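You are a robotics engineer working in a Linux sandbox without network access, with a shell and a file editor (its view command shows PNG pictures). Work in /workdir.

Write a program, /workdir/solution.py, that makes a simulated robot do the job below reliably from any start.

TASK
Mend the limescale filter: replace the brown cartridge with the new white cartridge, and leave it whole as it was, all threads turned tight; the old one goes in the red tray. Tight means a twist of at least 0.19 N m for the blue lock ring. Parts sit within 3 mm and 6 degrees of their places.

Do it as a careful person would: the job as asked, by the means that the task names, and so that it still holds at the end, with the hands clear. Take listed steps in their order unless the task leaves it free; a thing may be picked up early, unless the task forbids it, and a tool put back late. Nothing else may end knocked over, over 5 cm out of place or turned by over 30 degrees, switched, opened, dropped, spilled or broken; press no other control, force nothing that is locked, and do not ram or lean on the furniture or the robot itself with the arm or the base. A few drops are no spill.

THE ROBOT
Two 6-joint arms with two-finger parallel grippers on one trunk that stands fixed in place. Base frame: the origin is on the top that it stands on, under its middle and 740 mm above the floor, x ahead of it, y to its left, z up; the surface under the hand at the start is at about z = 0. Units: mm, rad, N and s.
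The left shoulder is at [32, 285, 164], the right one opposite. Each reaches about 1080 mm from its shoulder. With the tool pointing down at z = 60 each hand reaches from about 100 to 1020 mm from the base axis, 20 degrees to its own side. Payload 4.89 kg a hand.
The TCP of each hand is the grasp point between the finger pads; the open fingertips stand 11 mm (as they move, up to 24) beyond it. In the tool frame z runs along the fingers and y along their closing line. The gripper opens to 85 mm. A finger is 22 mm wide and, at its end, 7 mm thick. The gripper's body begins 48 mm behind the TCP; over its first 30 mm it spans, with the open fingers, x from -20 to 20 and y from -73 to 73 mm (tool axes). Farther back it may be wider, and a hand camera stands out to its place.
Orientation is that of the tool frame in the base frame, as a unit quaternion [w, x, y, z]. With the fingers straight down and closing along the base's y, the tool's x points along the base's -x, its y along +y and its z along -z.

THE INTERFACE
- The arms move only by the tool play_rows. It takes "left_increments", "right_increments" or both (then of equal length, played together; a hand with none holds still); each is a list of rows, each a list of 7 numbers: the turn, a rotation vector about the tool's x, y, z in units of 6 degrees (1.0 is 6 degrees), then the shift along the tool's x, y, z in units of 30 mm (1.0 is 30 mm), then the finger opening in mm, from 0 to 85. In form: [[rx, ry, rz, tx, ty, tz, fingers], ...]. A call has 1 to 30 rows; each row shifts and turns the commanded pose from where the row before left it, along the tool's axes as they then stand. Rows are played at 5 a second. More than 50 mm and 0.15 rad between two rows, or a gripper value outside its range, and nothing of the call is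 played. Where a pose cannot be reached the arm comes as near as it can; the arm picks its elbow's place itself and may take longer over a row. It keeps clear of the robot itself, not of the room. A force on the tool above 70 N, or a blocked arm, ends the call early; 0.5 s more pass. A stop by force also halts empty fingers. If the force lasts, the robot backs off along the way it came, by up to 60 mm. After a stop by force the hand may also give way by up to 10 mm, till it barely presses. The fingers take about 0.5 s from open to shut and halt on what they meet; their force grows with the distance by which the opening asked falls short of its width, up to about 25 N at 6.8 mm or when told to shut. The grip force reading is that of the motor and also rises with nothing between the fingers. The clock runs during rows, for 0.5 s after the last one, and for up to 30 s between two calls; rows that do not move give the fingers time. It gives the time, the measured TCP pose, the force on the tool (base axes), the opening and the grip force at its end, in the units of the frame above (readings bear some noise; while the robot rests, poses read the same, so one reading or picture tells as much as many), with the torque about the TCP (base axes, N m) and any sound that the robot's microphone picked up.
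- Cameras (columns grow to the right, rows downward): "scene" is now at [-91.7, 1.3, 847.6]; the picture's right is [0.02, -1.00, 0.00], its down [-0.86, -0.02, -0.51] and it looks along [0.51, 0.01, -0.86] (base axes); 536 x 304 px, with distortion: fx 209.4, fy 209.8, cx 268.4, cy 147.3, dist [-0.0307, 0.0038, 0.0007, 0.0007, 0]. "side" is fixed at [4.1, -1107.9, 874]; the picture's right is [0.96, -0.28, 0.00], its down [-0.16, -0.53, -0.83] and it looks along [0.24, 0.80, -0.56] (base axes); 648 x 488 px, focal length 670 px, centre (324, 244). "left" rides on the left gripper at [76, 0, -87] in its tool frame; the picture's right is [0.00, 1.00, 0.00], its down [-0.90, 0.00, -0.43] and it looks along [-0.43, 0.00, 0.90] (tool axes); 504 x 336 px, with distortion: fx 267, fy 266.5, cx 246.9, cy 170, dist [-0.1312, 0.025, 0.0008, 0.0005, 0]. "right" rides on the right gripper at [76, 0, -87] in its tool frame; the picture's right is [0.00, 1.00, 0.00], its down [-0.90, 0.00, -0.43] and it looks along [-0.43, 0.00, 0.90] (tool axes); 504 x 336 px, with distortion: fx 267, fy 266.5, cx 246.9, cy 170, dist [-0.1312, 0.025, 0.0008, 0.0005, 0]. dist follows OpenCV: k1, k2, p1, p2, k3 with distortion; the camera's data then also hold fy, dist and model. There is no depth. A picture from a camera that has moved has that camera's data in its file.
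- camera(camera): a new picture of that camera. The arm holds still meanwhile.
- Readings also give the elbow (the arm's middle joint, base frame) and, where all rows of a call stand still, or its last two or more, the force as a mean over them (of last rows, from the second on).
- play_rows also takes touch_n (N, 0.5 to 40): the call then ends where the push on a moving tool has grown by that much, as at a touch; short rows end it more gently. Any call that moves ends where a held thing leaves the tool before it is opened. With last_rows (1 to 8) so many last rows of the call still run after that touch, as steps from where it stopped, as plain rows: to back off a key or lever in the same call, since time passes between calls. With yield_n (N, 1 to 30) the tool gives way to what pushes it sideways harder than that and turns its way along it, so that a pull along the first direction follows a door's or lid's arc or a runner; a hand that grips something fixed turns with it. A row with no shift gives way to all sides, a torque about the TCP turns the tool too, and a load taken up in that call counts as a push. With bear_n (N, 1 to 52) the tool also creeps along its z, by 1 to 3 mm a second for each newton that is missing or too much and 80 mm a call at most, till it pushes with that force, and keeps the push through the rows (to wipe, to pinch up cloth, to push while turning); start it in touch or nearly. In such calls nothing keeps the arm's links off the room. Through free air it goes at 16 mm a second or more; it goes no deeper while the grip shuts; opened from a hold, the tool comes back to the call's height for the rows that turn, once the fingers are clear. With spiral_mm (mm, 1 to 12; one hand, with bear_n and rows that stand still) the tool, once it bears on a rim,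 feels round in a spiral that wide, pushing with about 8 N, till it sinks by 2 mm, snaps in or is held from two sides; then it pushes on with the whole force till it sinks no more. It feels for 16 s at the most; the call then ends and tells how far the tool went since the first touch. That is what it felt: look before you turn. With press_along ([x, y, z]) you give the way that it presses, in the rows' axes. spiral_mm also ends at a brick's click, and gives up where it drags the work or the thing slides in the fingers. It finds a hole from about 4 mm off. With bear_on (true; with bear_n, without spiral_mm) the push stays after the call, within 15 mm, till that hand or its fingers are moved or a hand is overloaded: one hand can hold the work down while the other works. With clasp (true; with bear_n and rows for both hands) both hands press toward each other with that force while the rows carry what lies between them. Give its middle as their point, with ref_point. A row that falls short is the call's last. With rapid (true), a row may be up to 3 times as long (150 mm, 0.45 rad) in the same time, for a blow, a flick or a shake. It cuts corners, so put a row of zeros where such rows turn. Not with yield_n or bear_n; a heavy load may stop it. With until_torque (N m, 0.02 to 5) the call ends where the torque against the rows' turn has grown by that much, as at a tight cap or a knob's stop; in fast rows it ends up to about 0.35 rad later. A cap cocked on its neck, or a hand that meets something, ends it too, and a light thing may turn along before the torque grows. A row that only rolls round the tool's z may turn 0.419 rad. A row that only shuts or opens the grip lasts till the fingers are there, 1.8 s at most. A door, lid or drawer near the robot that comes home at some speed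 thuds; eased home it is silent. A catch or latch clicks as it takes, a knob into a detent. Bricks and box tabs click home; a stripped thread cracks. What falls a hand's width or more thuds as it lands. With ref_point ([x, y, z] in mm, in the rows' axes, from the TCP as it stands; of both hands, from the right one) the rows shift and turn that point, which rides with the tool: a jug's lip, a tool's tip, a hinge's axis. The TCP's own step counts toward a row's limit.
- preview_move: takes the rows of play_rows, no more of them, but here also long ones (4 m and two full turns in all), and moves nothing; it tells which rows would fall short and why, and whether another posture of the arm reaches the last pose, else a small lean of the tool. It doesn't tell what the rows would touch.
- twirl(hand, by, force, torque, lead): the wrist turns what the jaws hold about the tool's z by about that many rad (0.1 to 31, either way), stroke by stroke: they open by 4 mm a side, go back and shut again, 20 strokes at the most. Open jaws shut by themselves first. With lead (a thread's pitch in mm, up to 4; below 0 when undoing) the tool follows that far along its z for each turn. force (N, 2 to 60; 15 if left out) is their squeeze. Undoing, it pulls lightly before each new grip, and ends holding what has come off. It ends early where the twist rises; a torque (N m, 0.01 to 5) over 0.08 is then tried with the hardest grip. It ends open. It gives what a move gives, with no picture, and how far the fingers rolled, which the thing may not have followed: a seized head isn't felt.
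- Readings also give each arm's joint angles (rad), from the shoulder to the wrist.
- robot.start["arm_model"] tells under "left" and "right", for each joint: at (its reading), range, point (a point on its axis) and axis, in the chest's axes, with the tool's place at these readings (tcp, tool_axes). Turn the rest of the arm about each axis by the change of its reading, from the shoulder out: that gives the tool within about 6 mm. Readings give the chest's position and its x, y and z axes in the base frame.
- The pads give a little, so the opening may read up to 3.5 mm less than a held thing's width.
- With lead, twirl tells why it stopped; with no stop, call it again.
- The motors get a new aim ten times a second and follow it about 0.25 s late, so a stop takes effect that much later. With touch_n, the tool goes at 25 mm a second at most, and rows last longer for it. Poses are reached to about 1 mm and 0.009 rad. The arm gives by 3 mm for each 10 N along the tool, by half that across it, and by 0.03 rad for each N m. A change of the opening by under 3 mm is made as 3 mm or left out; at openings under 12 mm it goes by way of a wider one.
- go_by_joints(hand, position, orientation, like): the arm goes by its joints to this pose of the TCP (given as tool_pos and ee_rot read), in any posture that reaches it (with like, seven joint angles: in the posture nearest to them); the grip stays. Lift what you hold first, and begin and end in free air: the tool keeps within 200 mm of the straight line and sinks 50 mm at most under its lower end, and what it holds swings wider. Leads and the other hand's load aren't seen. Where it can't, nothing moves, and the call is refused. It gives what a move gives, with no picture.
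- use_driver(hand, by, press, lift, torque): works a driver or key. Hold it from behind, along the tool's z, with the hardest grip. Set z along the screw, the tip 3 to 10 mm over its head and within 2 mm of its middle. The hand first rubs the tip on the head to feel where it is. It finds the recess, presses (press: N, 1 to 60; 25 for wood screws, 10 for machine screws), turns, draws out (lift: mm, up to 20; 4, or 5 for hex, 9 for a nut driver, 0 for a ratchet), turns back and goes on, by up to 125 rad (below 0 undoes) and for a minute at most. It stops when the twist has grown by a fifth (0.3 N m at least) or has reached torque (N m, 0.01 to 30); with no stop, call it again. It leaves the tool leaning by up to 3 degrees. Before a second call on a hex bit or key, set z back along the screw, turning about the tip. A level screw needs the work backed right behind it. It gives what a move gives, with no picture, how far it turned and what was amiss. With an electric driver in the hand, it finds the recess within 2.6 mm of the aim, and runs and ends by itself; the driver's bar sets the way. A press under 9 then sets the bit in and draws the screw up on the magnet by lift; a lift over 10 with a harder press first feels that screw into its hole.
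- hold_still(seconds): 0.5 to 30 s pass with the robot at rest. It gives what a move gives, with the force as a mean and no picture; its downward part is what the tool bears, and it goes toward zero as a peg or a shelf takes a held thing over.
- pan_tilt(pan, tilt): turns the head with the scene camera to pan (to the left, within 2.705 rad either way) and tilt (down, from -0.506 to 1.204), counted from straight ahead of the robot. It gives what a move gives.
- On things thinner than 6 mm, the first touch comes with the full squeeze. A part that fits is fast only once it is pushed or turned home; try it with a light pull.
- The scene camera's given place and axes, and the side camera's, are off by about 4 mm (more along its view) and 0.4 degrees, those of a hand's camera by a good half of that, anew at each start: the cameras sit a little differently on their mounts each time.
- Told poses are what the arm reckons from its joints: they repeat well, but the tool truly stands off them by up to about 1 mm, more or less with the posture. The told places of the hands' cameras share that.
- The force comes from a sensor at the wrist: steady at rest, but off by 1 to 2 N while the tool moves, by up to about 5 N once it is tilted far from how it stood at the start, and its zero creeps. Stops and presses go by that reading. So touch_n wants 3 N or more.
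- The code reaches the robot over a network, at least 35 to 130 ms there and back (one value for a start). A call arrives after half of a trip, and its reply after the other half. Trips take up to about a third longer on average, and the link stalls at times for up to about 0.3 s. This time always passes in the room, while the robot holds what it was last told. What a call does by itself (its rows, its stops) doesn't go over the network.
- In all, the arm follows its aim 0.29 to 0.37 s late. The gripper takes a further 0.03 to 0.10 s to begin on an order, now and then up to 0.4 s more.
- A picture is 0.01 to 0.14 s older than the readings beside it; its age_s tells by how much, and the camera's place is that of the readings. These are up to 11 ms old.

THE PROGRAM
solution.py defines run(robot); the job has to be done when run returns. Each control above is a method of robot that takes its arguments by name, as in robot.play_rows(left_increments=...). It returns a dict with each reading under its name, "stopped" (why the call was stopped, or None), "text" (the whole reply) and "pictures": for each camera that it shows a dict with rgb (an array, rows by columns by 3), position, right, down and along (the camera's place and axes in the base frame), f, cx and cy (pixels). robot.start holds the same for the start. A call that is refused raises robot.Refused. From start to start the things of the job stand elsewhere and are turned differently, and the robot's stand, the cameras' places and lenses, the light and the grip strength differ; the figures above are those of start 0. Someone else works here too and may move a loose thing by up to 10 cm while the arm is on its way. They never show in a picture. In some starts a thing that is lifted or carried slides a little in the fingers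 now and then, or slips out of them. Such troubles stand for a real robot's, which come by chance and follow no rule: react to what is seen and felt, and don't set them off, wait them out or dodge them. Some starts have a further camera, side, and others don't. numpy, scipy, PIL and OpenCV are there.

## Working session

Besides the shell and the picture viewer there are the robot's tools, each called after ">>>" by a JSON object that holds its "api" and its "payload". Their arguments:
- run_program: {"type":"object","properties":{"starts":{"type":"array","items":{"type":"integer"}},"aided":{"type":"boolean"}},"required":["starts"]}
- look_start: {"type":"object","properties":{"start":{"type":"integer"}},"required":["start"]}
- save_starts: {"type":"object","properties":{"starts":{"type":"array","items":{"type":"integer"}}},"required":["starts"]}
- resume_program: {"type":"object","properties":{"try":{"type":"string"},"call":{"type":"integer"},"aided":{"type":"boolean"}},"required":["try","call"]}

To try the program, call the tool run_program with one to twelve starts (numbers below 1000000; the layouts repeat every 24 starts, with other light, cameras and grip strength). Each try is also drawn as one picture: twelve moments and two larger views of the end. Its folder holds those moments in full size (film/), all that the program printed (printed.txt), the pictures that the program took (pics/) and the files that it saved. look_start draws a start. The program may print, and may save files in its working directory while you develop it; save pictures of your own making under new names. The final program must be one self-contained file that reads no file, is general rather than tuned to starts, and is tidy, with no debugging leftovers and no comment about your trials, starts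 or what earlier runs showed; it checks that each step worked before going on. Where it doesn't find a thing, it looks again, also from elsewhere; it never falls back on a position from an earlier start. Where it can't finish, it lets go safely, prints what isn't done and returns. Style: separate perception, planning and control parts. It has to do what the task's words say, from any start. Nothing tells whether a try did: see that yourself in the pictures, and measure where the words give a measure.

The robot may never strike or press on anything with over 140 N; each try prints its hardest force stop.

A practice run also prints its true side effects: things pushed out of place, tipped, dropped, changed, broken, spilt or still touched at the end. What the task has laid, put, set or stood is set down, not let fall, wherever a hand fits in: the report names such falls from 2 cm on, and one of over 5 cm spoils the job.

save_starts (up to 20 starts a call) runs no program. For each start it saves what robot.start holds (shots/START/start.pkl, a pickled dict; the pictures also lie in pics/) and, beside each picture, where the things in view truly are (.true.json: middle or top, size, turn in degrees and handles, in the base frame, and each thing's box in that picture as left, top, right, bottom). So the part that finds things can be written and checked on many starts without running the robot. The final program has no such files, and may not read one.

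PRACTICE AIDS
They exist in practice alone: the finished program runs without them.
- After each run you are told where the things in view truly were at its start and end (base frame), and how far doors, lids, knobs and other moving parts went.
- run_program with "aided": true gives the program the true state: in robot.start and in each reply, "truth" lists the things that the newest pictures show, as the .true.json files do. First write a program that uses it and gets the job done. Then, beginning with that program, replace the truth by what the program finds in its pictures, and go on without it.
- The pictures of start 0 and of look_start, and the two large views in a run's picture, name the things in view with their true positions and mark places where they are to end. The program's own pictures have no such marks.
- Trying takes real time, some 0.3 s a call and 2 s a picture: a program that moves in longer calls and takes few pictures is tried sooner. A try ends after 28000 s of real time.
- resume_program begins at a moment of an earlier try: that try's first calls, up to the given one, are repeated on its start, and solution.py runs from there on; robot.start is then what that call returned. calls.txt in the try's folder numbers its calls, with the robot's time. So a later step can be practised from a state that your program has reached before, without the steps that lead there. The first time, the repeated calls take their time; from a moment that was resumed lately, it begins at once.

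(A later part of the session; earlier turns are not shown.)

```bash
cd /workdir/dev; cat p0_base.py p1a_cam.py p2_plan.py
```

```text
"""Replace the cartridge of a limescale filter with a two-armed robot.

The lock ring sits too far down the dome for a grip from above, so it is turned by a slanted hand
that circles the filter's axis while pressing the loose head onto the table. Dome and ring are then
set aside together, the cartridges are swapped, and the filter is closed and tightened again.

Parts: shared geometry, perception, planning, control, and the job. Units: mm, degrees, N, N m.
"""
import itertools
import math
from collections import namedtuple
from functools import cached_property

import cv2
import numpy as np
from scipy import ndimage
from scipy.optimize import least_squares
from scipy.sparse.csgraph import connected_components
from scipy.spatial import cKDTree
from scipy.spatial.transform import Rotation

# ======================================================================================
# Shared geometry
# ======================================================================================

UP = np.array([0.0, 0.0, 1.0])
SIDES = ("right", "left")

# A pose of the tool whose closing line is level. At tilt 0 the fingers point down; a positive tilt
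# leans the wrist toward the bearing `yaw`, with the hand camera on the upper side.
Pose = namedtuple("Pose", "p yaw tilt")

# How a round part sits in the fingers: the tool's tilt that stands it upright, and then the TCP's
# height over its foot and the distance of its axis ahead of the TCP, toward the camera's side.
# `roll` turns all that about the tool's z: it is 90 for a part that is held by its two ends.
Hold = namedtuple("Hold", "ahead grip tilt roll", defaults=(0.0,))


class Trouble(Exception):
    """A step could not be done."""


class Slipped(Trouble):
    """A held part has left the fingers."""

    def __init__(self, part):
        super().__init__(f"the {part.name} slipped out of the fingers")
        self.part = part


def unit(v):
    return v / np.linalg.norm(v, axis=-1, keepdims=True)


def wrap(angle):
    return (angle + 180.0) % 360.0 - 180.0


def bearing(v):
    return math.degrees(math.atan2(v[1], v[0]))


def toward(angle):
    return np.array([math.cos(math.radians(angle)), math.sin(math.radians(angle)), 0.0])


def at(xy, z):
    return np.array([xy[0], xy[1], z], float)


def apart(a, b):
    """Level distance between two places."""
    return math.hypot(a[0] - b[0], a[1] - b[1])


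def tool_axes(yaw, tilt):
    """Rotation matrix whose columns are the tool's x, y and z in the base frame."""
    out, c, s = toward(yaw), math.cos(math.radians(tilt)), math.sin(math.radians(tilt))
    return np.column_stack([s * UP - c * out, toward(yaw + 90.0), -c * UP - s * out])


def shifted(pose, by):
    return pose._replace(p=pose.p + by)


def raised(pose, z):
    return pose._replace(p=at(pose.p, z))


def held_at(hold):
    """A held part's foot and axis in the tool frame."""
    axes = tool_axes(0.0, hold.tilt) @ Rotation.from_euler("z", hold.roll, degrees=True).as_matrix()
    return axes.T @ (-hold.ahead, 0.0, -hold.grip), axes.T @ UP


def swung(hold, angle):
    """The hold after the part has swung by this angle about the ends of the finger pads."""
    pivot = np.array([0.0, 0.0, 12.0])
    ahead, _, grip = tool_axes(0.0, hold.tilt + angle) @ -pivot + tool_axes(0.0, hold.tilt) @ pivot
    return Hold(hold.ahead + ahead, hold.grip + grip, hold.tilt + angle)


def holding_pose(hold, foot, yaw):
    """The tool's pose that stands a held part upright on this place."""
    return Pose(foot + hold.ahead * toward(yaw) + hold.grip * UP, yaw, hold.tilt)


def hold_of(pose, foot, axis):
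    """The hold that fingers shut at this pose have on a part."""
    roll = 90.0 * (abs(toward(pose.yaw + 90.0) @ axis) > 0.7)
    axes = tool_axes(pose.yaw + roll, pose.tilt)
    tilt = math.degrees(math.atan2(axes[:, 0] @ axis, -axes[:, 2] @ axis))
    ahead, _, grip = tool_axes(0.0, tilt) @ axes.T @ (pose.p - foot)
    return Hold(ahead, grip, tilt, roll)


def drawn_back(pose, by):
    return shifted(pose, -by * tool_axes(pose.yaw, pose.tilt)[:, 2])


# ======================================================================================
# Perception
# ======================================================================================

# Margins, all positive inside the colour, over the log ratios red/green and blue/green.
COLOURS = {"blue": lambda r, b: (b - r - 0.12, b - 0.06),
           "green": lambda r, b: (-r - b - 0.09, -2 * r - 0.08),
           "red": lambda r, b: (r - 0.32, r + 2 * b + 0.08),
           "tan": lambda r, b: (-b - 0.75 * r, -b - 0.13, 2 * r - 0.16, b + 0.46),
           "grey": lambda r, b: (0.09 - np.abs(r + b), 0.13 - (r - b), 0.22 - (b - r)),
           "brass": lambda r, b: (-b - 0.27, r + 0.04, 0.08 - b - r)}


class View:
    """A picture with its camera. `mount` corrects a hand camera's place (mm) and turn (degrees)."""

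    def __init__(self, picture, mount=None, open_fingers=True):
        self.rgb = np.asarray(picture["rgb"], np.float32)
        self.height, self.width = self.rgb.shape[:2]
        self.focal = np.array([picture["f"], picture.get("fy", picture["f"])])
        self.centre = np.array([picture["cx"], picture["cy"]])
        self.dist = np.array(picture.get("dist", np.zeros(5)), float)
        u, _, vt = np.linalg.svd(np.array([picture[key] for key in ("right", "down", "along")], float))
        self._told = np.array(picture["position"], float), u @ vt
        self.set_mount(np.zeros(6) if mount is None else mount)
        self.clear = np.ones((self.height, self.width), bool)
        if open_fingers:
            rows, columns = np.mgrid[:self.height, :self.width]
            x, y = np.abs(columns - self.centre[0]) / self.focal[0], (rows - self.centre[1]) / self.focal[1]
            self.clear = ~((y > 0.12) & (x > 0.27) & (x < 0.33 + 1.5 * y)) & (y < 0.58)

    @cached_property
    def _chroma(self):
        """Log ratios of red and of blue to green, counted from the picture's grey."""
        smooth = cv2.GaussianBlur(self.rgb, (0, 0), 0.7)
        lit = np.log(smooth[self.clear & (smooth[..., 1] > 60)] + 1)
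        ratios, grey = lit[:, ::2] - lit[:, 1:2], np.array([0.0, -0.06])
        for spread in (0.3, 0.15, 0.08):
            near = ratios[np.abs(ratios - grey).max(1) < spread]
            grey = np.median(near, 0) if len(near) > 500 else grey
        red, blue = np.clip(grey, (-0.17, -0.2), (0.12, 0.08))
        logs = np.log(smooth * np.exp([-red, 0.0, -blue]) + 60)
        return logs[..., 0] - logs[..., 1], logs[..., 2] - logs[..., 1]

    def tint(self, colour, margin=0.0):
        """How surely each pixel lies inside this colour by that margin, from 0 to 1."""
        return np.clip(0.5 + (np.min(COLOURS[colour](*self._chroma), 0) - margin) / 0.08, 0, 1) * self.clear

    def set_mount(self, mount):
        place, axes = self._told
        self.place = place + mount[:3] @ axes
        self.axes = Rotation.from_rotvec(np.radians(mount[3:])).as_matrix() @ axes

    def project(self, points):
        local = (np.asarray(points) - self.place) @ self.axes.T
        depth = np.maximum(local[..., 2], 1e-3)
        x, y = np.clip(local[..., 0] / depth, -1.8, 1.8), np.clip(local[..., 1] / depth, -1.8, 1.8)
        k1, k2, p1, p2, k3 = self.dist
        r2 = x * x + y * y
        gain = 1 + r2 * (k1 + r2 * (k2 + r2 * k3))
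        return np.stack([x * gain + 2 * p1 * x * y + p2 * (r2 + 2 * x * x),
                         y * gain + 2 * p2 * x * y + p1 * (r2 + 2 * y * y)], -1) * self.focal + self.centre

    def rays(self, pixels):
        pixels = np.asarray(pixels, float)
        flat = cv2.undistortPointsIter(((pixels - self.centre) / self.focal).reshape(-1, 1, 2), np.eye(3), self.dist,
                                       None, None, (cv2.TERM_CRITERIA_COUNT, 20, 0)).reshape(pixels.shape)
        return np.concatenate([flat, np.ones_like(flat[..., :1])], -1) @ self.axes

    def on_level(self, pixels, z):
        """Where the pixels' rays meet the level plane at this height."""
        rays = self.rays(pixels)
        return self.place + rays * (z - self.place[2]) / np.minimum(rays[..., 2:], -1e-3)

    def sample(self, image, pixels):
        """Values of an image of this view at the pixels (an array of rows); 0 outside."""
        return cv2.remap(np.asarray(image, np.float32), pixels.astype(np.float32), None, cv2.INTER_LINEAR)

    def shows(self, points):
        pixels = self.project(np.reshape(points, (1, -1, 3)))
        return self.sample(self.clear, pixels)[0] > 0.99


def stereo_points(view, others, top=340.0):
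    """Places of the textured spots of a view, by matching it to two others on level planes."""
    def grey(v):
        return cv2.GaussianBlur(np.log(v.rgb.mean(2) + 12), (0, 0), 0.8)

    def box(image):
        return cv2.blur(image, (7, 7))

    step = 8
    grid = np.stack(np.meshgrid(np.arange(0, view.width, step), np.arange(0, view.height, step)), -1) + (step - 1) / 2
    size = (grid.shape[1] * step, grid.shape[0] * step)
    base = max(apart(view.place, other.place) for other in others)
    near, far = 1 / (view.place[2] - top), 1 / (view.place[2] + 40)
    levels = view.place[2] - 1 / np.linspace(far, near, int((near - far) * base * view.focal[0] / 0.8))
    a = grey(view)
    mean_a = box(a)
    var_a = box(a * a) - mean_a ** 2
    images = [(other, grey(other), cv2.erode(other.clear.astype(np.float32), np.ones((9, 9)), borderValue=0))
              for other in others]
    rays = view.rays(grid)
    scores = np.empty((len(levels), view.height, view.width), np.float32)
    for i, z in enumerate(levels):
        points = view.place + rays * (z - view.place[2]) / np.minimum(rays[..., 2:], -0.05)
        match = []
        for other, image, clear in images:
            pixels = cv2.resize(other.project(points).astype(np.float32), size)[:view.height, :view.width]
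            b = other.sample(image, pixels)
            mean_b = box(b)
            match.append(2 * (box(a * b) - mean_a * mean_b) / (var_a + box(b * b) - mean_b ** 2 + 1e-4)
                         * (other.sample(clear, pixels) > 0.99))
        scores[i] = np.min(match, 0)
    best, score = scores.argmax(0), scores.max(0)
    rival = np.where(np.abs(np.arange(len(levels))[:, None, None] - best) > 4, scores, -1).max(0)
    good = (score > 0.75) & (1 - rival > 2.0 * (1 - score) + 0.08) & (best < len(levels) - 1)
    good &= cv2.erode(view.clear.astype(np.uint8), np.ones((17, 17)), borderValue=0) > 0
    patches = np.where(good, best, -1).astype(np.int16)
    cv2.filterSpeckles(patches, -1, 40, 1)
    rows, columns = np.nonzero(patches >= 0)
    return view.on_level(np.column_stack([columns, rows]), levels[best[rows, columns]][:, None])


def height_map(points, cell=14.0):
    """Tops of whatever rises from the table, as (x, y, z) per cell; specks in the air are dropped."""
    points = points[(points[:, 2] > 12) & (np.abs(points[:, :2]).max(1) < 1100)]
    voxels, counts = np.unique(np.floor(points / cell).astype(int), axis=0, return_counts=True)
    middles = (voxels[counts >= 4] + 0.5) * cell
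    if len(middles) == 0:
        return middles
    tree = cKDTree(middles)
    _, groups = connected_components(tree.sparse_distance_matrix(tree, 3.2 * cell), directed=False)
    lowest = ndimage.minimum(middles[:, 2], groups, np.arange(groups.max() + 1))
    middles = middles[(lowest[groups] < 130) & (np.bincount(groups)[groups] >= 4)]
    middles = middles[np.argsort(-middles[:, 2])]
    return middles[np.unique(middles[:, :2], axis=0, return_index=True)[1]]


# ======================================================================================
# Planning
# ======================================================================================

SAFE_Z = 390.0          # a tool at this height passes over everything on the table
GOOD_ROOM = 14.0        # clearance that a path should keep
ROW_SHIFT, ROW_TURN = 30.0, 8.0
OPEN = 85.0
RING_TILT = 55.0
UNSEEN_X = -135.0       # behind this line the cameras see little, so the low hand stays out
MIDDLE = (330.0, 0.0)   # both hands reach well round this place
YAWS = np.arange(-180.0, 180.0, 15.0)

# Something for a hand to do: pose lists to choose from, the spheres that cover fingers and load,
# and the names of the things that it may come close to.
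Errand = namedtuple("Errand", "options load skip")

# Styles of grip on a lying part, as the tool's turn from the part's axis and its tilt. A slanted grip
# can stand the part on its foot; the others need less room, and serve to move it into the open.
SLANTED = ((180, -30), (180, -21), (180, -12), (0, 42), (0, 50))
PLUMB = ((0, 0), (180, 0))
ENDWISE = ((90, 0), (270, 0))

# Spheres (x, y, z, radius) that cover the hand, in the tool frame.
HAND_SPHERES = np.array([
    (0, -48, -38, 23), (0, 48, -38, 23), (0, -48, -68, 24), (0, 48, -68, 24), (0, 0, -72, 24),
    (80, 0, -97, 24), (55, 0, -113, 13), (-42, 0, -100, 24),
    (0, 0, -122, 42), (0, 0, -160, 42), (0, 0, -200, 42), (0, 0, -242, 44), (0, 0, -268, 42)], float)

# Spheres that cover the trunk: its foot, the bracket on it and the camera's mast.
TRUNK_SPHERES = np.array(
    [(0, 0, 25, 54), (0, 0, 70, 42)] + [(x, 0, 120, 36) for x in (-75, -45, -15, 15, 50)]
    + [(-0.19 * rise, 0, 120 + rise, 28) for rise in range(30, 720, 35)], float)


def between(a, b, shift=ROW_SHIFT, turn=ROW_TURN):
    """Poses along the straight way from a (left out) to b."""
    count = max(1, math.ceil(np.linalg.norm(b.p - a.p) / shift - 1e-6),
                math.ceil(math.hypot(b.yaw - a.yaw, b.tilt - a.tilt) / turn - 1e-6))
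    return [Pose(a.p + (b.p - a.p) * k, a.yaw + (b.yaw - a.yaw) * k, a.tilt + (b.tilt - a.tilt) * k)
            for k in np.arange(1, count + 1) / count]


def pose_span(a, b):
    """About how far the hand travels between two poses."""
    return np.linalg.norm(a.p - b.p) + 2.0 * math.hypot(a.yaw - b.yaw, a.tilt - b.tilt)


class Linkage:
    """Closed-form postures of one arm (elbow up), as spheres for clearance checks."""

    def __init__(self, start, side):
        model = start["arm_model"][side]
        points = np.array(model["point"]) + start["chest position"]
        normal, tool_z = np.array(model["axis"][1]), np.array(model["tool_axes"])[:, 2]
        offsets = (points - points[0]) @ normal
        flat = points - np.outer(offsets, normal)
        wrist_to_tcp = np.array(model["tcp"]) + start["chest position"] - points[5]
        self.base = points[0]
        self.sign = float(np.sign(offsets[5]))
        self.upper_offset, self.fore_offset, self.wrist_offset = np.abs(offsets[[1, 3, 5]])
        self.upper, self.fore = np.linalg.norm(flat[3] - flat[1]), np.linalg.norm(flat[4] - flat[3])
        self.hand = abs(wrist_to_tcp @ tool_z)
        self.wrist = math.sqrt(wrist_to_tcp @ wrist_to_tcp - self.hand ** 2)
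        self.bend_range = model["range"][3]
        self.roll_limit = math.degrees(model["range"][6][1]) - 5.0

    def posture(self, poses):
        """Tool axes, joint places, wrist roll and whether each pose can be reached."""
< truncated lines 329-344 >
... * UP)
        roll = np.degrees(np.arctan2(np.sum(link * axes[:, :, 1], 1), -np.sum(link * axes[:, :, 0], 1)))
        plain = np.degrees(heading) - np.array([pose.yaw for pose in poses])
        roll = plain + wrap(roll - plain)
        ok = ((radius > self.wrist_offset + 45) & (np.abs(roll) < self.roll_limit)
              & (bend > self.bend_range[0] + 0.3) & (bend < self.bend_range[1] - 0.08))
        joints = dict(shoulder=self.base + self.upper_offset * inward, elbow=elbow + self.upper_offset * inward,
                      knee=elbow + self.fore_offset * inward, wrist1=wrist1, wrist2=wrist2, link=link,
                      fore=wrist1 - (self.wrist_offset - self.fore_offset) * inward, inward=inward)
        return tcp, axes, joints, roll, ok

    def spheres(self, poses, extra):
        """Spheres of the outer arm with `extra` (tool frame), of the inner arm, and the reachability."""
        tcp, axes, j, _, ok = self.posture(poses)

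        def chain(a, b, radii):
            k = np.linspace(0, 1, len(radii))[None, :, None]
            centres = a[:, None] * (1 - k) + b[:, None] * k
            return np.concatenate([centres, np.broadcast_to(np.array(radii, float)[None, :, None],
                                                            (len(tcp), len(radii), 1))], 2)

        local = np.vstack([HAND_SPHERES, extra])
        hand = np.concatenate([tcp[:, None] + np.einsum("nij,kj->nki", axes, local[:, :3]),
                               np.broadcast_to(local[None, :, 3:], (len(tcp), len(local), 1))], 2)
        outer = np.concatenate([hand, chain(j["wrist2"], j["wrist1"] - 20 * j["link"], [44] * 4),
                                chain(j["wrist1"], j["fore"] - 20 * j["inward"], [44] * 5)], 1)
        fore = chain(j["fore"], j["knee"], [46] * 8 + [62] * 3)
        foot = np.broadcast_to(self.base, tcp.shape)
        inner = np.concatenate([chain(foot * (1, 1, 0.2), foot, [76, 66, 66]),
                                chain(foot, j["shoulder"] + 15 * j["inward"], [62] * 4),
                                chain(j["shoulder"], j["elbow"], [62] + [56] * 8 + [64])], 1)
        return outer, fore, inner, ok

    def unwound(self, pose):
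        """The same pose with its yaw counted so that the wrist's roll is smallest."""
        roll = self.posture([pose])[3][0]
        return pose._replace(yaw=pose.yaw + 360.0 * round(roll / 360.0))

    def rest_pose(self):
        """High up and swung back, which turns the shoulder away from the table's middle."""
        outward = -self.sign * 135.0
        return Pose(at(self.base + 480.0 * toward(outward), SAFE_Z + 10), outward, 0.0)

    def swing(self, a, b):
        """Poses from a to b on an arc round the front of the arm's base, which keeps the hand away from it."""
        (r0, h0), (r1, h1) = [(apart(q.p, self.base), bearing(q.p - self.base)) for q in (a, b)]
        sweep = h1 - h0
        length = math.hypot(r1 - r0, b.p[2] - a.p[2], math.radians(sweep) * max(r0, r1))
        count = max(1, math.ceil(length / ROW_SHIFT), math.ceil(math.hypot(b.yaw - a.yaw, b.tilt - a.tilt) / ROW_TURN))
        return [Pose(at(self.base + (r0 + (r1 - r0) * k) * toward(h0 + sweep * k), a.p[2] + (b.p[2] - a.p[2]) * k),
                     a.yaw + (b.yaw - a.yaw) * k, a.tilt + (b.tilt - a.tilt) * k)
                for k in np.arange(1, count + 1) / count]


def sphere_gaps(moving, fixed):
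    """Smallest gap, for each pose, between its spheres and the fixed ones (shared or per pose)."""
    fixed = fixed if fixed.ndim == 3 else fixed[None]
    span = np.linalg.norm(moving[:, :, None, :3] - fixed[:, None, :, :3], axis=3)
    return (span - moving[:, :, None, 3] - fixed[:, None, :, 3]).min((1, 2))


def load_spheres(opening, part=None, hold=None):
    """Spheres, in the tool frame, that cover the fingers and a part between them."""
    spheres = [(0, side * (opening / 2 + 5), z, 12) for side in (-1, 1) for z in (-12, 10)]
    if part is not None:
        foot, axis = held_at(hold)
        spheres += [(*(foot + level * axis), part.width / 2 + 2) for level in np.arange(12, part.length, 18)]
        spheres += [(*(foot + 16 * axis), part.bands[0].radius + 2)]
    return np.array(spheres, float)


def tube_points(foot, axis, length, radius):
    """Points over the surface of a cylinder."""
    u, v = across(axis)
    turn = np.linspace(0, 2 * np.pi, 14, endpoint=False)[:, None]
    rim = np.vstack([radius * (np.cos(turn) * u + np.sin(turn) * v), np.zeros(3)])
    return np.vstack([foot + axis * step + rim for step in np.linspace(0, length, int(length / 10) + 2)])


def head_points(plate, top):
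    """Points over the head with its unions, and over what stands on it up to this height."""
    along = toward(plate.yaw)
    corners = on_plate(plate.xy, plate.yaw, [(x, y) for x in range(-60, 61, 20) for y in (-40, 40)], PLATE_TOP)
    return np.vstack([corners, tube_points(at(plate.xy, 22) - 64 * along, along, 128, 14),
                      tube_points(at(plate.xy, 0), UP, 58, 29), tube_points(at(plate.xy, 0), UP, top, 19)])


def ring_pose(xy, z, yaw):
    """The slanted grip on the ring at this height."""
    return drawn_back(Pose(at(xy, z), yaw, RING_TILT), 8.0)


class Planner:
    """Knows what stands on the table and finds poses and paths that keep clear of it."""

    def __init__(self, start):
        self.links = {side: Linkage(start, side) for side in SIDES}
        self.obstacles = {}
        self.tops = np.zeros((0, 3))

    def own_body(self, points):
        """Which of these points lie on the trunk, on the arms' feet or in the sweep of their shoulders."""
        near = cKDTree(TRUNK_SPHERES[:, :3]).query(points)[0] < 75
        for link in self.links.values():
            near |= np.linalg.norm(points[:, :2] - link.base[:2], axis=1) < np.where(points[:, 2] > 70, 225.0, 100.0)
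        return near

    def set_tops(self, tops):
        """Takes everything under these tops as solid."""
        self.tops = tops
        for name, group in (("low clutter", tops[tops[:, 2] < 40]), ("tall clutter", tops[tops[:, 2] >= 40])):
            self.set_obstacle(name, [at(top, z) for top in group for z in np.arange(top[2], 0, -20.0)])

    def forget_clutter(self, place, radius, height):
        """Drops the tops that belong to a thing which is known by name from now on."""
        spans = np.linalg.norm(self.tops[:, :2] - place[:2], axis=1)
        self.set_tops(self.tops[(spans > radius) | (spans > 0.7 * radius) & (self.tops[:, 2] > height)])

    def set_obstacle(self, name, points):
        if points is None or len(points) == 0:
            self.obstacles.pop(name, None)
        else:
            self.obstacles[name] = cKDTree(points)

    def floor_gaps(self, spots):
        """Level distance from each spot to the nearest known thing or foot of the robot."""
        solid = [tree.data[:, :2] for tree in self.obstacles.values()]
        solid += [tube_points(at(xy, 0), UP, 0, 100)[:, :2] for xy in [(0, 0)] + [link.base for link in self.links.values()]]
        return cKDTree(np.vstack(solid)).query(np.array(spots)[:, :2])[0]

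    def room(self, side, poses, extra, skip=()):
        """Clearance of the arm at each pose, the other arm at rest; very low where out of reach."""
        outer, fore, inner, ok = self.links[side].spheres(poses, extra)
        other = self.links[SIDES[side == "right"]]
        resting = np.concatenate(other.spheres([other.rest_pose()], load_spheres(OPEN))[:3], 1)[0]
        whole = np.concatenate([outer, fore, inner[:, 7:]], 1)
        body = np.delete(outer, np.s_[len(HAND_SPHERES):len(HAND_SPHERES) + len(extra)], 1)
        gaps = [sphere_gaps(whole, TRUNK_SPHERES), sphere_gaps(whole, resting) - 20.0, sphere_gaps(outer, inner) - 15.0,
                sphere_gaps(outer[:, :8], fore), (body[..., 2] - body[..., 3]).min(1) + 8.0,
                (np.maximum(outer[..., 0] - UNSEEN_X, outer[..., 2] - SAFE_Z + 60) - outer[..., 3]).min(1)]
        for name, tree in self.obstacles.items():
            if name not in skip:
                span = tree.query(whole[..., :3], distance_upper_bound=160.0)[0]
                gaps.append((span - whole[..., 3]).min(1))
        return np.where(ok, np.min(gaps, 0), -999.0)

    def rank(self, side, options, extra, skip=(), yaw=None):
        """Sorts equally long pose lists by clearance and by a small turn from this yaw: (merit, poses)."""
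        if not options:
            return []
        link = self.links[side]
        turns = 360.0 * np.round(link.posture([poses[0] for poses in options])[3] / 360.0)
        options = [[pose._replace(yaw=pose.yaw + turn) for pose in poses] for poses, turn in zip(options, turns)]
        rooms = self.room(side, [pose for poses in options for pose in poses], extra, skip).reshape(len(options), -1)
        yaw = bearing(options[0][0].p - link.base) if yaw is None else yaw
        ranked = [(min(room, GOOD_ROOM + 8) - 0.02 * abs(poses[0].yaw - yaw), poses)
                  for room, poses in zip(rooms.min(1), options) if room > 2]
        return sorted(ranked, key=lambda option: -option[0])

    def ring_window(self, side, xy, z):
        """The widest span of yaws (low, high) over which the hand can circle the ring, or None."""
        yaws = self.links[side].unwound(ring_pose(xy, z, 0.0)).yaw + np.arange(-240.0, 241.0, 7.5)
        rooms = np.min([self.room(side, [drawn_back(ring_pose(xy, z, yaw), back) for yaw in yaws], load_spheres(72), ("head",))
                        for back in (0.0, 55.0)], 0)
        for least in (GOOD_ROOM + 4, GOOD_ROOM - 4, 4.0):
            labels, _ = ndimage.label(rooms > least)
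            span = yaws[labels == np.bincount(labels, labels > 0).argmax()] if labels.any() else []
            if len(span) > (6 if least > 5 else 4):
                spare = max(0.0, span[-1] - span[0] - 135.0) / 2
                return span[0] + spare, span[-1] - spare
        return None

    def routes(self, side, start, goal, extra):
        """Paths that keep clear, the roomier first. Near an end that is tight, a path may be as tight as it."""
        link = self.links[side]
        ends = self.room(side, [start, goal], extra)

        def clear(poses, wanted):
            spans = np.array([(pose_span(pose, start), pose_span(pose, goal)) for pose in poses])
            needed = (np.maximum(ends, -30.0) - 1.5 + 0.15 * np.maximum(spans - 40.0, 0.0)).min(1)
            return self.room(side, poses, extra) >= np.minimum(needed, wanted)

        for wanted, roundabout in ((GOOD_ROOM + 6, False), (10.0, False), (10.0, True), (2.0, False), (2.0, True)):
            if ends[1] <= 0:
                return
            if roundabout:
                path = wander(start, goal, lambda poses: clear(poses, wanted))
            else:
                path = next((path for path in hops(link, start, goal) if clear(path, wanted).all()), None)
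            if path:
                yield path


def hops(link, start, goal):
    """Paths that go up, across and down again, the lowest first."""
    floor = max(start.p[2], goal.p[2])
    for height in [floor] + [z for z in (130, 170, 220, 280, 340, SAFE_Z + 10) if z > floor + 15]:
        a, b = raised(start, height), raised(goal, height)
        upright = [a._replace(tilt=0.0), b._replace(tilt=0.0)]
        for stops in ([], upright, [upright[0], upright[1]._replace(yaw=a.yaw), upright[1]],
                      [upright[0], upright[0]._replace(yaw=b.yaw), upright[1]]):
            stops = [start, a, *stops, b, goal]
            yield [pose for here, there in zip(stops, stops[1:]) if pose_span(here, there) > 0.01
                   for pose in link.swing(here, there)] or [goal]


def wander(start, goal, clear):
    """A path through tight places, or None: trees of clear moves grow from both ends till they meet."""
    random = np.random.default_rng(0)
    heights = min(start.p[2], goal.p[2]), max(start.p[2], goal.p[2], SAFE_Z + 60)
    tilts = min(start.tilt, goal.tilt, 0.0), max(start.tilt, goal.tilt, 0.0)
    trees = [[start]], [[goal]]

    def grow(tree, target):
        branch = min(tree, key=lambda stops: pose_span(stops[-1], target))
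        way = between(branch[-1], target)
        count = int(np.cumprod(clear(way)).sum())
        if count:
            tree.append(branch + [way[count - 1]])
        return count > 0, count == len(way)

    for turn in range(500):
        tree, other = trees[turn % 2], trees[1 - turn % 2]
        seed = tree[random.integers(len(tree))][-1]
        place = seed.p + random.normal(0.0, 130.0, 3)
        target = Pose(at(place, np.clip(place[2], *heights)), seed.yaw + random.normal(0.0, 40.0),
                      float(np.clip(seed.tilt + random.normal(0.0, 25.0), *tilts)))
        if grow(tree, target)[0] and grow(other, tree[-1][-1])[1]:
            stops, path = trees[0][-1] + trees[1][-1][-2::-1], []
            while len(stops) > 1:
                last = next((i for i in range(len(stops) - 1, 1, -1) if clear(between(stops[0], stops[i])).all()), 1)
                path, stops = path + between(stops[0], stops[last]), stops[last:]
            return path
    return None


def lookouts(place, z, past=0.0, aside=0.0):
    """Poses at this height from which the hand camera sees the place; the TCP stands this far past and beside it."""
    return [[Pose(at(place, z) + past * toward(yaw) + across_by * toward(yaw + 90.0), yaw, 0.0)]
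            for yaw in YAWS for across_by in {aside, -aside}]


def upright_grips(part, foot, lift, tilt=0.0):
    """Ways to take a standing part: approach, grip, lifted."""
    grips = [Pose(foot + part.grip * UP, yaw, tilt) for yaw in YAWS]
    return [[drawn_back(grip, part.length + 46.0 - part.grip), grip, shifted(grip, lift * UP)] for grip in grips]


def lying_grips(part, foot, axis, style):
    """Ways to take a lying part in this style: approach, grip, lifted."""
    options = []
    for turn, tilt in style:
        lean = math.radians(abs(tilt))
        middle = foot + (part.grip - (4.0 if style is SLANTED else 20.0)) * axis
        fingertips = (14.0 if style is ENDWISE else 22.0) * math.cos(lean) + 11.0 * math.sin(lean)
        grip = drawn_back(Pose(middle, bearing(axis) + turn, tilt), (fingertips + 4.0 - part.width / 2) / math.cos(lean))
        options.append([drawn_back(grip, 75.0), grip, shifted(grip, 75.0 * UP)])
    return options


def set_downs(hold, foot, lift):
    """Ways to stand a held part on a place: above it, down, hand drawn back."""
    downs = [holding_pose(hold, foot, yaw) for yaw in YAWS]
    return [[shifted(down, lift * UP), down, drawn_back(down, 60.0)] for down in downs]


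def seatings(hold, seat, entry):
    """Ways to put a held part on the head, whose top is this far over the seat: lookout, above, down, hand drawn back."""
    return [[Pose(seat + (entry + hold.grip + 40.0) * UP + 45.0 * toward(way[0].yaw), way[0].yaw, hold.tilt), *way]
            for way in set_downs(hold, seat, entry + 12.0)]
```

```bash
cd /workdir/dev; cat p3_ctrl.py p4_cell.py
```

```text
# ======================================================================================
# Control
# ======================================================================================

class Arm:
    """One arm and its gripper. Rows are relative, so the commanded pose is tracked here."""

    def __init__(self, robot, side):
        self.robot, self.side = robot, side
        self.pose = Pose(np.zeros(3), 0.0, 0.0)
        self.opening = OPEN
        self.part = self.hold = None
        self.span = 0.0                 # the width of what the fingers were last shut on
        self._read(robot.start)
        self.adopt_reading()

    def _read(self, reply):
        prefix = self.side + "_"
        w, x, y, z = reply[prefix + "ee_rot"]
        self.reply = reply
        self.place = np.array(reply[prefix + "tool_pos"], float)
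        self.axes = Rotation.from_quat([x, y, z, w]).as_matrix()
        self.force = np.array(reply.get(prefix + "mean force", reply[prefix + "force"]), float)
        self.torque = np.array(reply[prefix + "wrist_torque"], float)
        self.width = reply[prefix + "opening"]

    def measured(self):
        yaw = self.pose.yaw + wrap(bearing(self.axes[:, 1]) - 90.0 - self.pose.yaw)
        return Pose(self.place, yaw, math.degrees(math.atan2(self.axes[2, 0], -self.axes[2, 2])))

    def adopt_reading(self):
        """Takes the measured pose as the commanded one."""
        self.pose = self.measured()
        self._aim = (self.place, self.axes)

    def _rows(self, poses):
        """Rows for these poses, rounded as the robot rounds them, and the aim after each."""
        (place, axes), rows, aims = self._aim, [], []
        for pose in poses:
            turn = Rotation.from_matrix(axes.T @ tool_axes(pose.yaw, pose.tilt)).as_rotvec().round(4)
            shift = (axes.T @ (pose.p - place)).round(1)
            rows.append([float(v) for v in (*np.degrees(turn) / 6.0, *shift / 30.0, self.opening)])
            place, axes = place + axes @ shift, axes @ Rotation.from_rotvec(turn).as_matrix()
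            aims.append((place, axes))
        return rows, aims

    def _stop_on(self, path):
        """After an early end, the command lies on the path where the tool got to."""
        here = self.measured()
        fine = [q for a, b in zip(path, path[1:]) for q in [a] + between(a, b, 0.2, 0.2)]
        misses = [pose_span(q, here) for q in fine]
        if min(misses) > 8.0:
            self.adopt_reading()
        else:
            self.pose = fine[int(np.argmin(misses))]
            self._aim = (self.pose.p, tool_axes(self.pose.yaw, self.pose.tilt))

    def follow(self, poses, **options):
        """Plays the poses, one row each. False if a call ended early."""
        for first in range(0, len(poses), 30):
            stretch = poses[first:first + 30]
            rows, aims = self._rows(stretch)
            self._read(self.robot.play_rows(**{self.side + "_increments": rows}, **options))
            ended_early = self.reply["stopped"] or "out of reach" in self.reply["text"]
            if ended_early:
                self._stop_on([self.pose] + stretch)
                log('   stop', self.side, self.reply["stopped"] or [l for l in self.reply["text"].split('\n') if 'reach' in l], self.place, self.force) if not options or 'left the' in str(self.reply["stopped"]) else None  #D
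            else:
                self.pose, self._aim = stretch[-1], aims[-1]
            self._check_hold()
            if ended_early:
                return False
        return True

    def settle(self):
        """In free air, makes up for what the tool stands off its commanded place. False if that is stopped."""
        if np.linalg.norm(self.place - self.pose.p) < 0.6:
            return True
        self.wait()
        log('      settle', self.place - self.pose.p) if np.linalg.norm(self.place - self.pose.p) > 1.5 else None  #D
        self._aim = (self.place, self._aim[1])
        return self.follow([self.pose])

    def _check_hold(self):
        if self.part is not None and self.width < self.span - 5.0:
            part, self.part = self.part, None
            raise Slipped(part)

    def can_follow(self, poses):
        """Asks the robot, without moving, whether the arm gets through these poses."""
        keep = np.unique(np.linspace(0, len(poses) - 1, min(30, len(poses))).round().astype(int))
        rows, _ = self._rows([poses[i] for i in keep])
        try:
            return "fall short" not in self.robot.preview_move(**{self.side + "_increments": rows})["text"]
        except self.robot.Refused:
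            return True

    def move(self, pose, shift=ROW_SHIFT, turn=ROW_TURN, **options):
        return self.follow(between(self.pose, pose, shift, turn), **options)

    def set_fingers(self, opening):
        self.opening = float(opening)
        self.follow([self.pose])

    def grip(self, width):
        """Shuts the fingers; True if they meet something of this width."""
        self.span = width
        self.set_fingers(width - 9.0)
        return abs(self.width - width + 1.0) < 3.5

    def release(self):
        self.part = None
        self.set_fingers(min(OPEN, self.span + 22.0))

    def load(self):
        return load_spheres(self.opening, self.part, self.hold)

    def feel(self, pose, step, force=4.0):
        """Goes to the pose in short rows; False if a touch stopped it on the way."""
        return self.move(pose, shift=step, turn=2.0, touch_n=force)

    def work_down(self):
        """Bears down lightly, and feels round in a small spiral till the held part sinks."""
        self._read(self.robot.play_rows(**{self.side + "_increments": [[0.0] * 6 + [self.opening]]}, bear_n=8.0,
                                        spiral_mm=4.0, press_along=[float(v) for v in -self.axes[2]]))
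        self.adopt_reading()
        self._check_hold()

    def twist(self, xy, readings=0):
        """The torque on the tool about the upright axis through this place, averaged with further readings."""
        twists = []
        for count in range(readings + 1):
            if count:
                self.wait()
            twists.append(self.torque[2] + np.cross(self.place - at(xy, 0), self.force)[2] / 1000.0)
        return float(np.mean(twists))

    def wait(self, seconds=0.5):
        self._read(self.robot.hold_still(seconds=seconds))

    def picture(self):
        return self.robot.camera(camera=self.side)["pictures"][self.side]


class Cell:
    """Both arms with what is known of the table: moves clear of things, and looks for them."""

    def __init__(self, robot):
        self.robot = robot
        self.arms = {side: Arm(robot, side) for side in SIDES}
        self.planner = Planner(robot.start)
        self.arm = None                 # the arm at work; the other one rests
        self.mounts = {}
        self.overview = []
        self.view = None                # the latest picture of a hand camera
        self.plate = None
        self.head_top = SEAT_Z + DOME.length

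    # ---- moving ----

    def go(self, pose, then=()):
        """Takes the working arm to the pose if it can also go on through the further ones."""
        arm = self.arm
        for path in itertools.islice(self.planner.routes(arm.side, arm.pose, pose, arm.load()), 3):
            if arm.can_follow(path + list(then)):
                return arm.follow(path) and arm.settle()
            log('   preview refuses', arm.side, pose)  #D
        log('   no way', arm.side, pose)  #D
        return False

    def reach(self, options, skip=(), load=None):
        """Goes to the first pose of the best of these pose lists, and returns that list, or None."""
        arm = self.arm
        ranked = self.planner.rank(arm.side, options, arm.load() if load is None else load, skip, arm.pose.yaw)
        for _, poses in ranked[:3] + ranked[3::3]:
            if self.go(poses[0], poses[1:]):
                return poses
        return None

    def rest(self):
        """Sends the working arm up and out to its side."""
        arm = self.arm
        if arm is None:
            return
        if arm.part is None and arm.opening != OPEN:
            arm.set_fingers(OPEN)
        for _ in range(3):
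            if self.go(self.planner.links[arm.side].rest_pose()):
                self.arm = None
                return
            arm.feel(shifted(arm.pose, 50.0 * UP), 4.0, 6.0)
        raise Trouble(f"the {arm.side} arm cannot get out of the way")

    def use(self, side):
        if self.arm is not self.arms[side]:
            self.rest()
            self.arm = self.arms[side]

    def holding(self):
        return self.arm is not None and self.arm.part is not None

    def approach(self, task, *errands, least=-math.inf, precise=True):
        """Like `reach`, with the empty hand that best serves the task and the errands that are to follow it."""
        def merit(side):
            ranks = [self.planner.rank(side, *errand) for errand in (task, *errands)]
            return min(rank[0][0] if rank else -math.inf for rank in ranks)

        merits = {side: merit(side) for side in SIDES}
        for side in sorted(SIDES, key=lambda side: -merits[side] - 6.0 * (self.arm is self.arms[side])):
            if merits[side] > least:
                self.use(side)
                if self.arm.opening != OPEN:
                    self.arm.set_fingers(OPEN)
                if precise:
                    self.calibrate()
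                poses = self.reach(task.options, task.skip, task.load)
                if poses:
                    return poses
        return None

    # ---- looking ----

    def look(self):
        arm = self.arm
        self.view = View(arm.picture(), self.mounts.get(arm.side), arm.part is None and arm.opening == OPEN)
        return self.view

    def wake(self):
        """Lifts both hands above everything and parks them."""
        for arm in self.arms.values():
            arm.move(raised(arm.pose, max(arm.pose.p[2], SAFE_Z)))
        for side in sorted(SIDES, key=lambda side: -abs(self.arms[side].pose.p[1])):
            self.arm = self.arms[side]
            self.rest()

    def survey(self, shift=(0.0, 0.0, 0.0)):
        """Pictures the whole table from high up, and maps what stands on it."""
        self.rest()
        self.robot.pan_tilt(pan=0.0, tilt=1.15)
        self.overview = [View(self.robot.camera(camera="scene")["pictures"]["scene"], open_fingers=False)]
        points = [np.zeros((0, 3))]
        for side, sense in zip(SIDES, (-1, 1)):
            self.use(side)
            for x, y, yaw, tilt in ((600, 220, -150.0 * sense, 25.0), (400, 170, 0.0, 12.0), (300, 170, 0.0, 38.0)):
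                views = []
                for step in ((0, 0, 0), (0, 70 * sense, 0), (-70, 0, 0)):
                    if self.go(self.planner.links[side].unwound(Pose(np.add((x, y * sense, 500), step) + shift, yaw, tilt))):
                        views.append(self.look())
                if len(views) == 3:
                    points.append(stereo_points(views[0], views[1:]))
                self.overview += views[:2]
        points = np.vstack(points)
        self.planner.set_tops(height_map(points[~self.planner.own_body(points)]))
        save('survey', (self.overview, points, self.planner.tops))  #D

    def watch(self, finder, near, z, other_side=False):
        """Looks for a thing around a place, from this height and then from higher up and other sides.

        `finder(view, near)` gives None or the thing, as a tuple that begins with its place.
        """
        looks = 0
        for rise, aside in ((0, 0), (110, 0), (0, 110), (110, 130), (200, 0), (200, 160)):
            options = lookouts(near, z + rise, 45.0 * self.holding(), aside)
            if other_side or looks > 1:
                options = [poses for poses in options if abs(wrap(poses[0].yaw - bearing(self.view.axes[2]))) > 60]
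            if self.reach(options) if self.holding() else self.approach(Errand(options, load_spheres(OPEN), ()), precise=False):
                found, looks = finder(self.look(), near), looks + 1
                if found is not None or looks == 3:
                    return found
        return None

    def search(self, name, finder, hint, z, *patch, other_side=False):
        """Finds a thing: at the hint, else wherever the overview, old or new, shows such a patch of colour.

        Anywhere but at the hint, it must show at the same place from a second side: a printed picture does not.
        """
        def places():
            if hint is not None:
                yield hint
            for shift in (None, (0, 0, 0), (40, 40, -40)):
                if shift is not None:
                    if self.holding():
                        return
                    self.survey(shift)
                yield from likely_places(self.overview, self.planner.tops, *patch)[:4]

        for place in places():
            log('   candidate', name, place) if place is not hint else None  #D
            found = self.watch(finder, place, z, other_side)
            if found is None:
                continue
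            if place is hint and apart(found[0], hint) < 8.0:
                return found
            again = self.watch(finder, found[0], z, other_side=True)
            log('   confirm', name, found[0], again and again[0])  #D
            if again is not None and apart(again[0], found[0]) < 16.0:
                return again
        raise Trouble(f"the {name} was not found")

    def note_part(self, part, sighting):
        """Enters a part among the obstacles, or takes it out."""
        points = None
        if sighting is not None:
            foot, axis = sighting.foot, sighting.axis
            points = np.vstack([tube_points(foot, axis, part.length, part.width / 2),
                                tube_points(foot, axis, part.bands[0].end, part.bands[0].radius)])
            self.planner.forget_clutter(foot + axis * part.length / 2, 55.0, 130.0)
        self.planner.set_obstacle(part.name, points)

    def note_head(self, plate=None, top=None):
        if plate is not None:
            if self.plate is not None:
                plate = plate._replace(yaw=self.plate.yaw + wrap(2 * (plate.yaw - self.plate.yaw)) / 2)
            self.plate = plate
            self.planner.forget_clutter(plate.xy, 85.0, 160.0)
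        self.head_top = top or self.head_top
        self.planner.set_obstacle("head", head_points(self.plate, self.head_top))

    def find_head(self, other_side=False):
        hint = None if self.plate is None else self.plate.xy
        self.note_head(self.search("filter head", find_plate, hint, 200.0, "brass", 25.0, 15.0, 140.0, other_side=other_side))

    def calibrate(self):
        """Finds how the working hand's camera sits, from views of the plate from several sides."""
        arm = self.arm
        for _ in range(3):
            if arm.side in self.mounts:
                return
            options = self.planner.rank(arm.side, lookouts(self.plate.xy, 170.0), arm.load())
            poses = sorted((poses[0] for _, poses in options), key=lambda pose: pose.yaw)
            poses = [pose for pose in poses if abs(pose.yaw - poses[len(poses) // 2].yaw) <= 105]
            poses = [poses[i] for i in np.linspace(0, len(poses) - 1, 4).round().astype(int)] if poses else []
            poses += [Pose(at(self.plate.xy, 290.0) + 45 * toward(pose.yaw), pose.yaw, 0.0) for pose in poses[-2:-1]]
            views = [self.look() for pose in poses if self.go(pose)]
            pairs = [(view, plate) for view in views for plate in [find_plate(view, self.plate.xy)] if plate]
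            if len(pairs) >= 3:
                plate, mount, worst = fit_plate(*zip(*pairs), with_mount=True)
                log('calibrated', arm.side, len(pairs), mount.round(2).tolist(), 'worst %.2f' % worst, 'err', plate.xy - tr('head')[:2])  #D
                if worst < 1.5:
                    self.mounts[arm.side] = mount
                    return self.note_head(plate)
            self.find_head()
            self.use(arm.side)
        raise Trouble(f"the {arm.side} camera could not be checked against the head's plate")

    def free_spots(self, near, errand):
        """Bare places on the table for the working hand's errand: the roomy ones near this place first."""
        sights, cramped = [], []
        spots = [at(middle, 0) + r * toward(a) for middle in (near, self.plate.xy)
                 for r in (0, 50, 100, 130, 160, 200, 250) for a in range(0, 360, 15 if r else 360)]
        for spot, gap in zip(spots, self.planner.floor_gaps(spots)):
            shares = [share for view in self.overview[1:] for share in [bare_share(view, spot, 45)] if share is not None]
            if gap > 45 and shares and np.median(shares) > 0.75:
                sights.append((min(gap, 85) - 0.1 * apart(spot, near) + 300 * min(np.median(shares), 0.97), spot))
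        for _, spot in sorted(sights, key=lambda sight: -sight[0]):
            ranks = self.planner.rank(self.arm.side, *errand(spot))
            if len(ranks) >= 4 and ranks[3][0] > GOOD_ROOM:
                yield spot
            elif ranks and ranks[0][0] > 6.0:
                cramped.append(spot)
        yield from cramped
```

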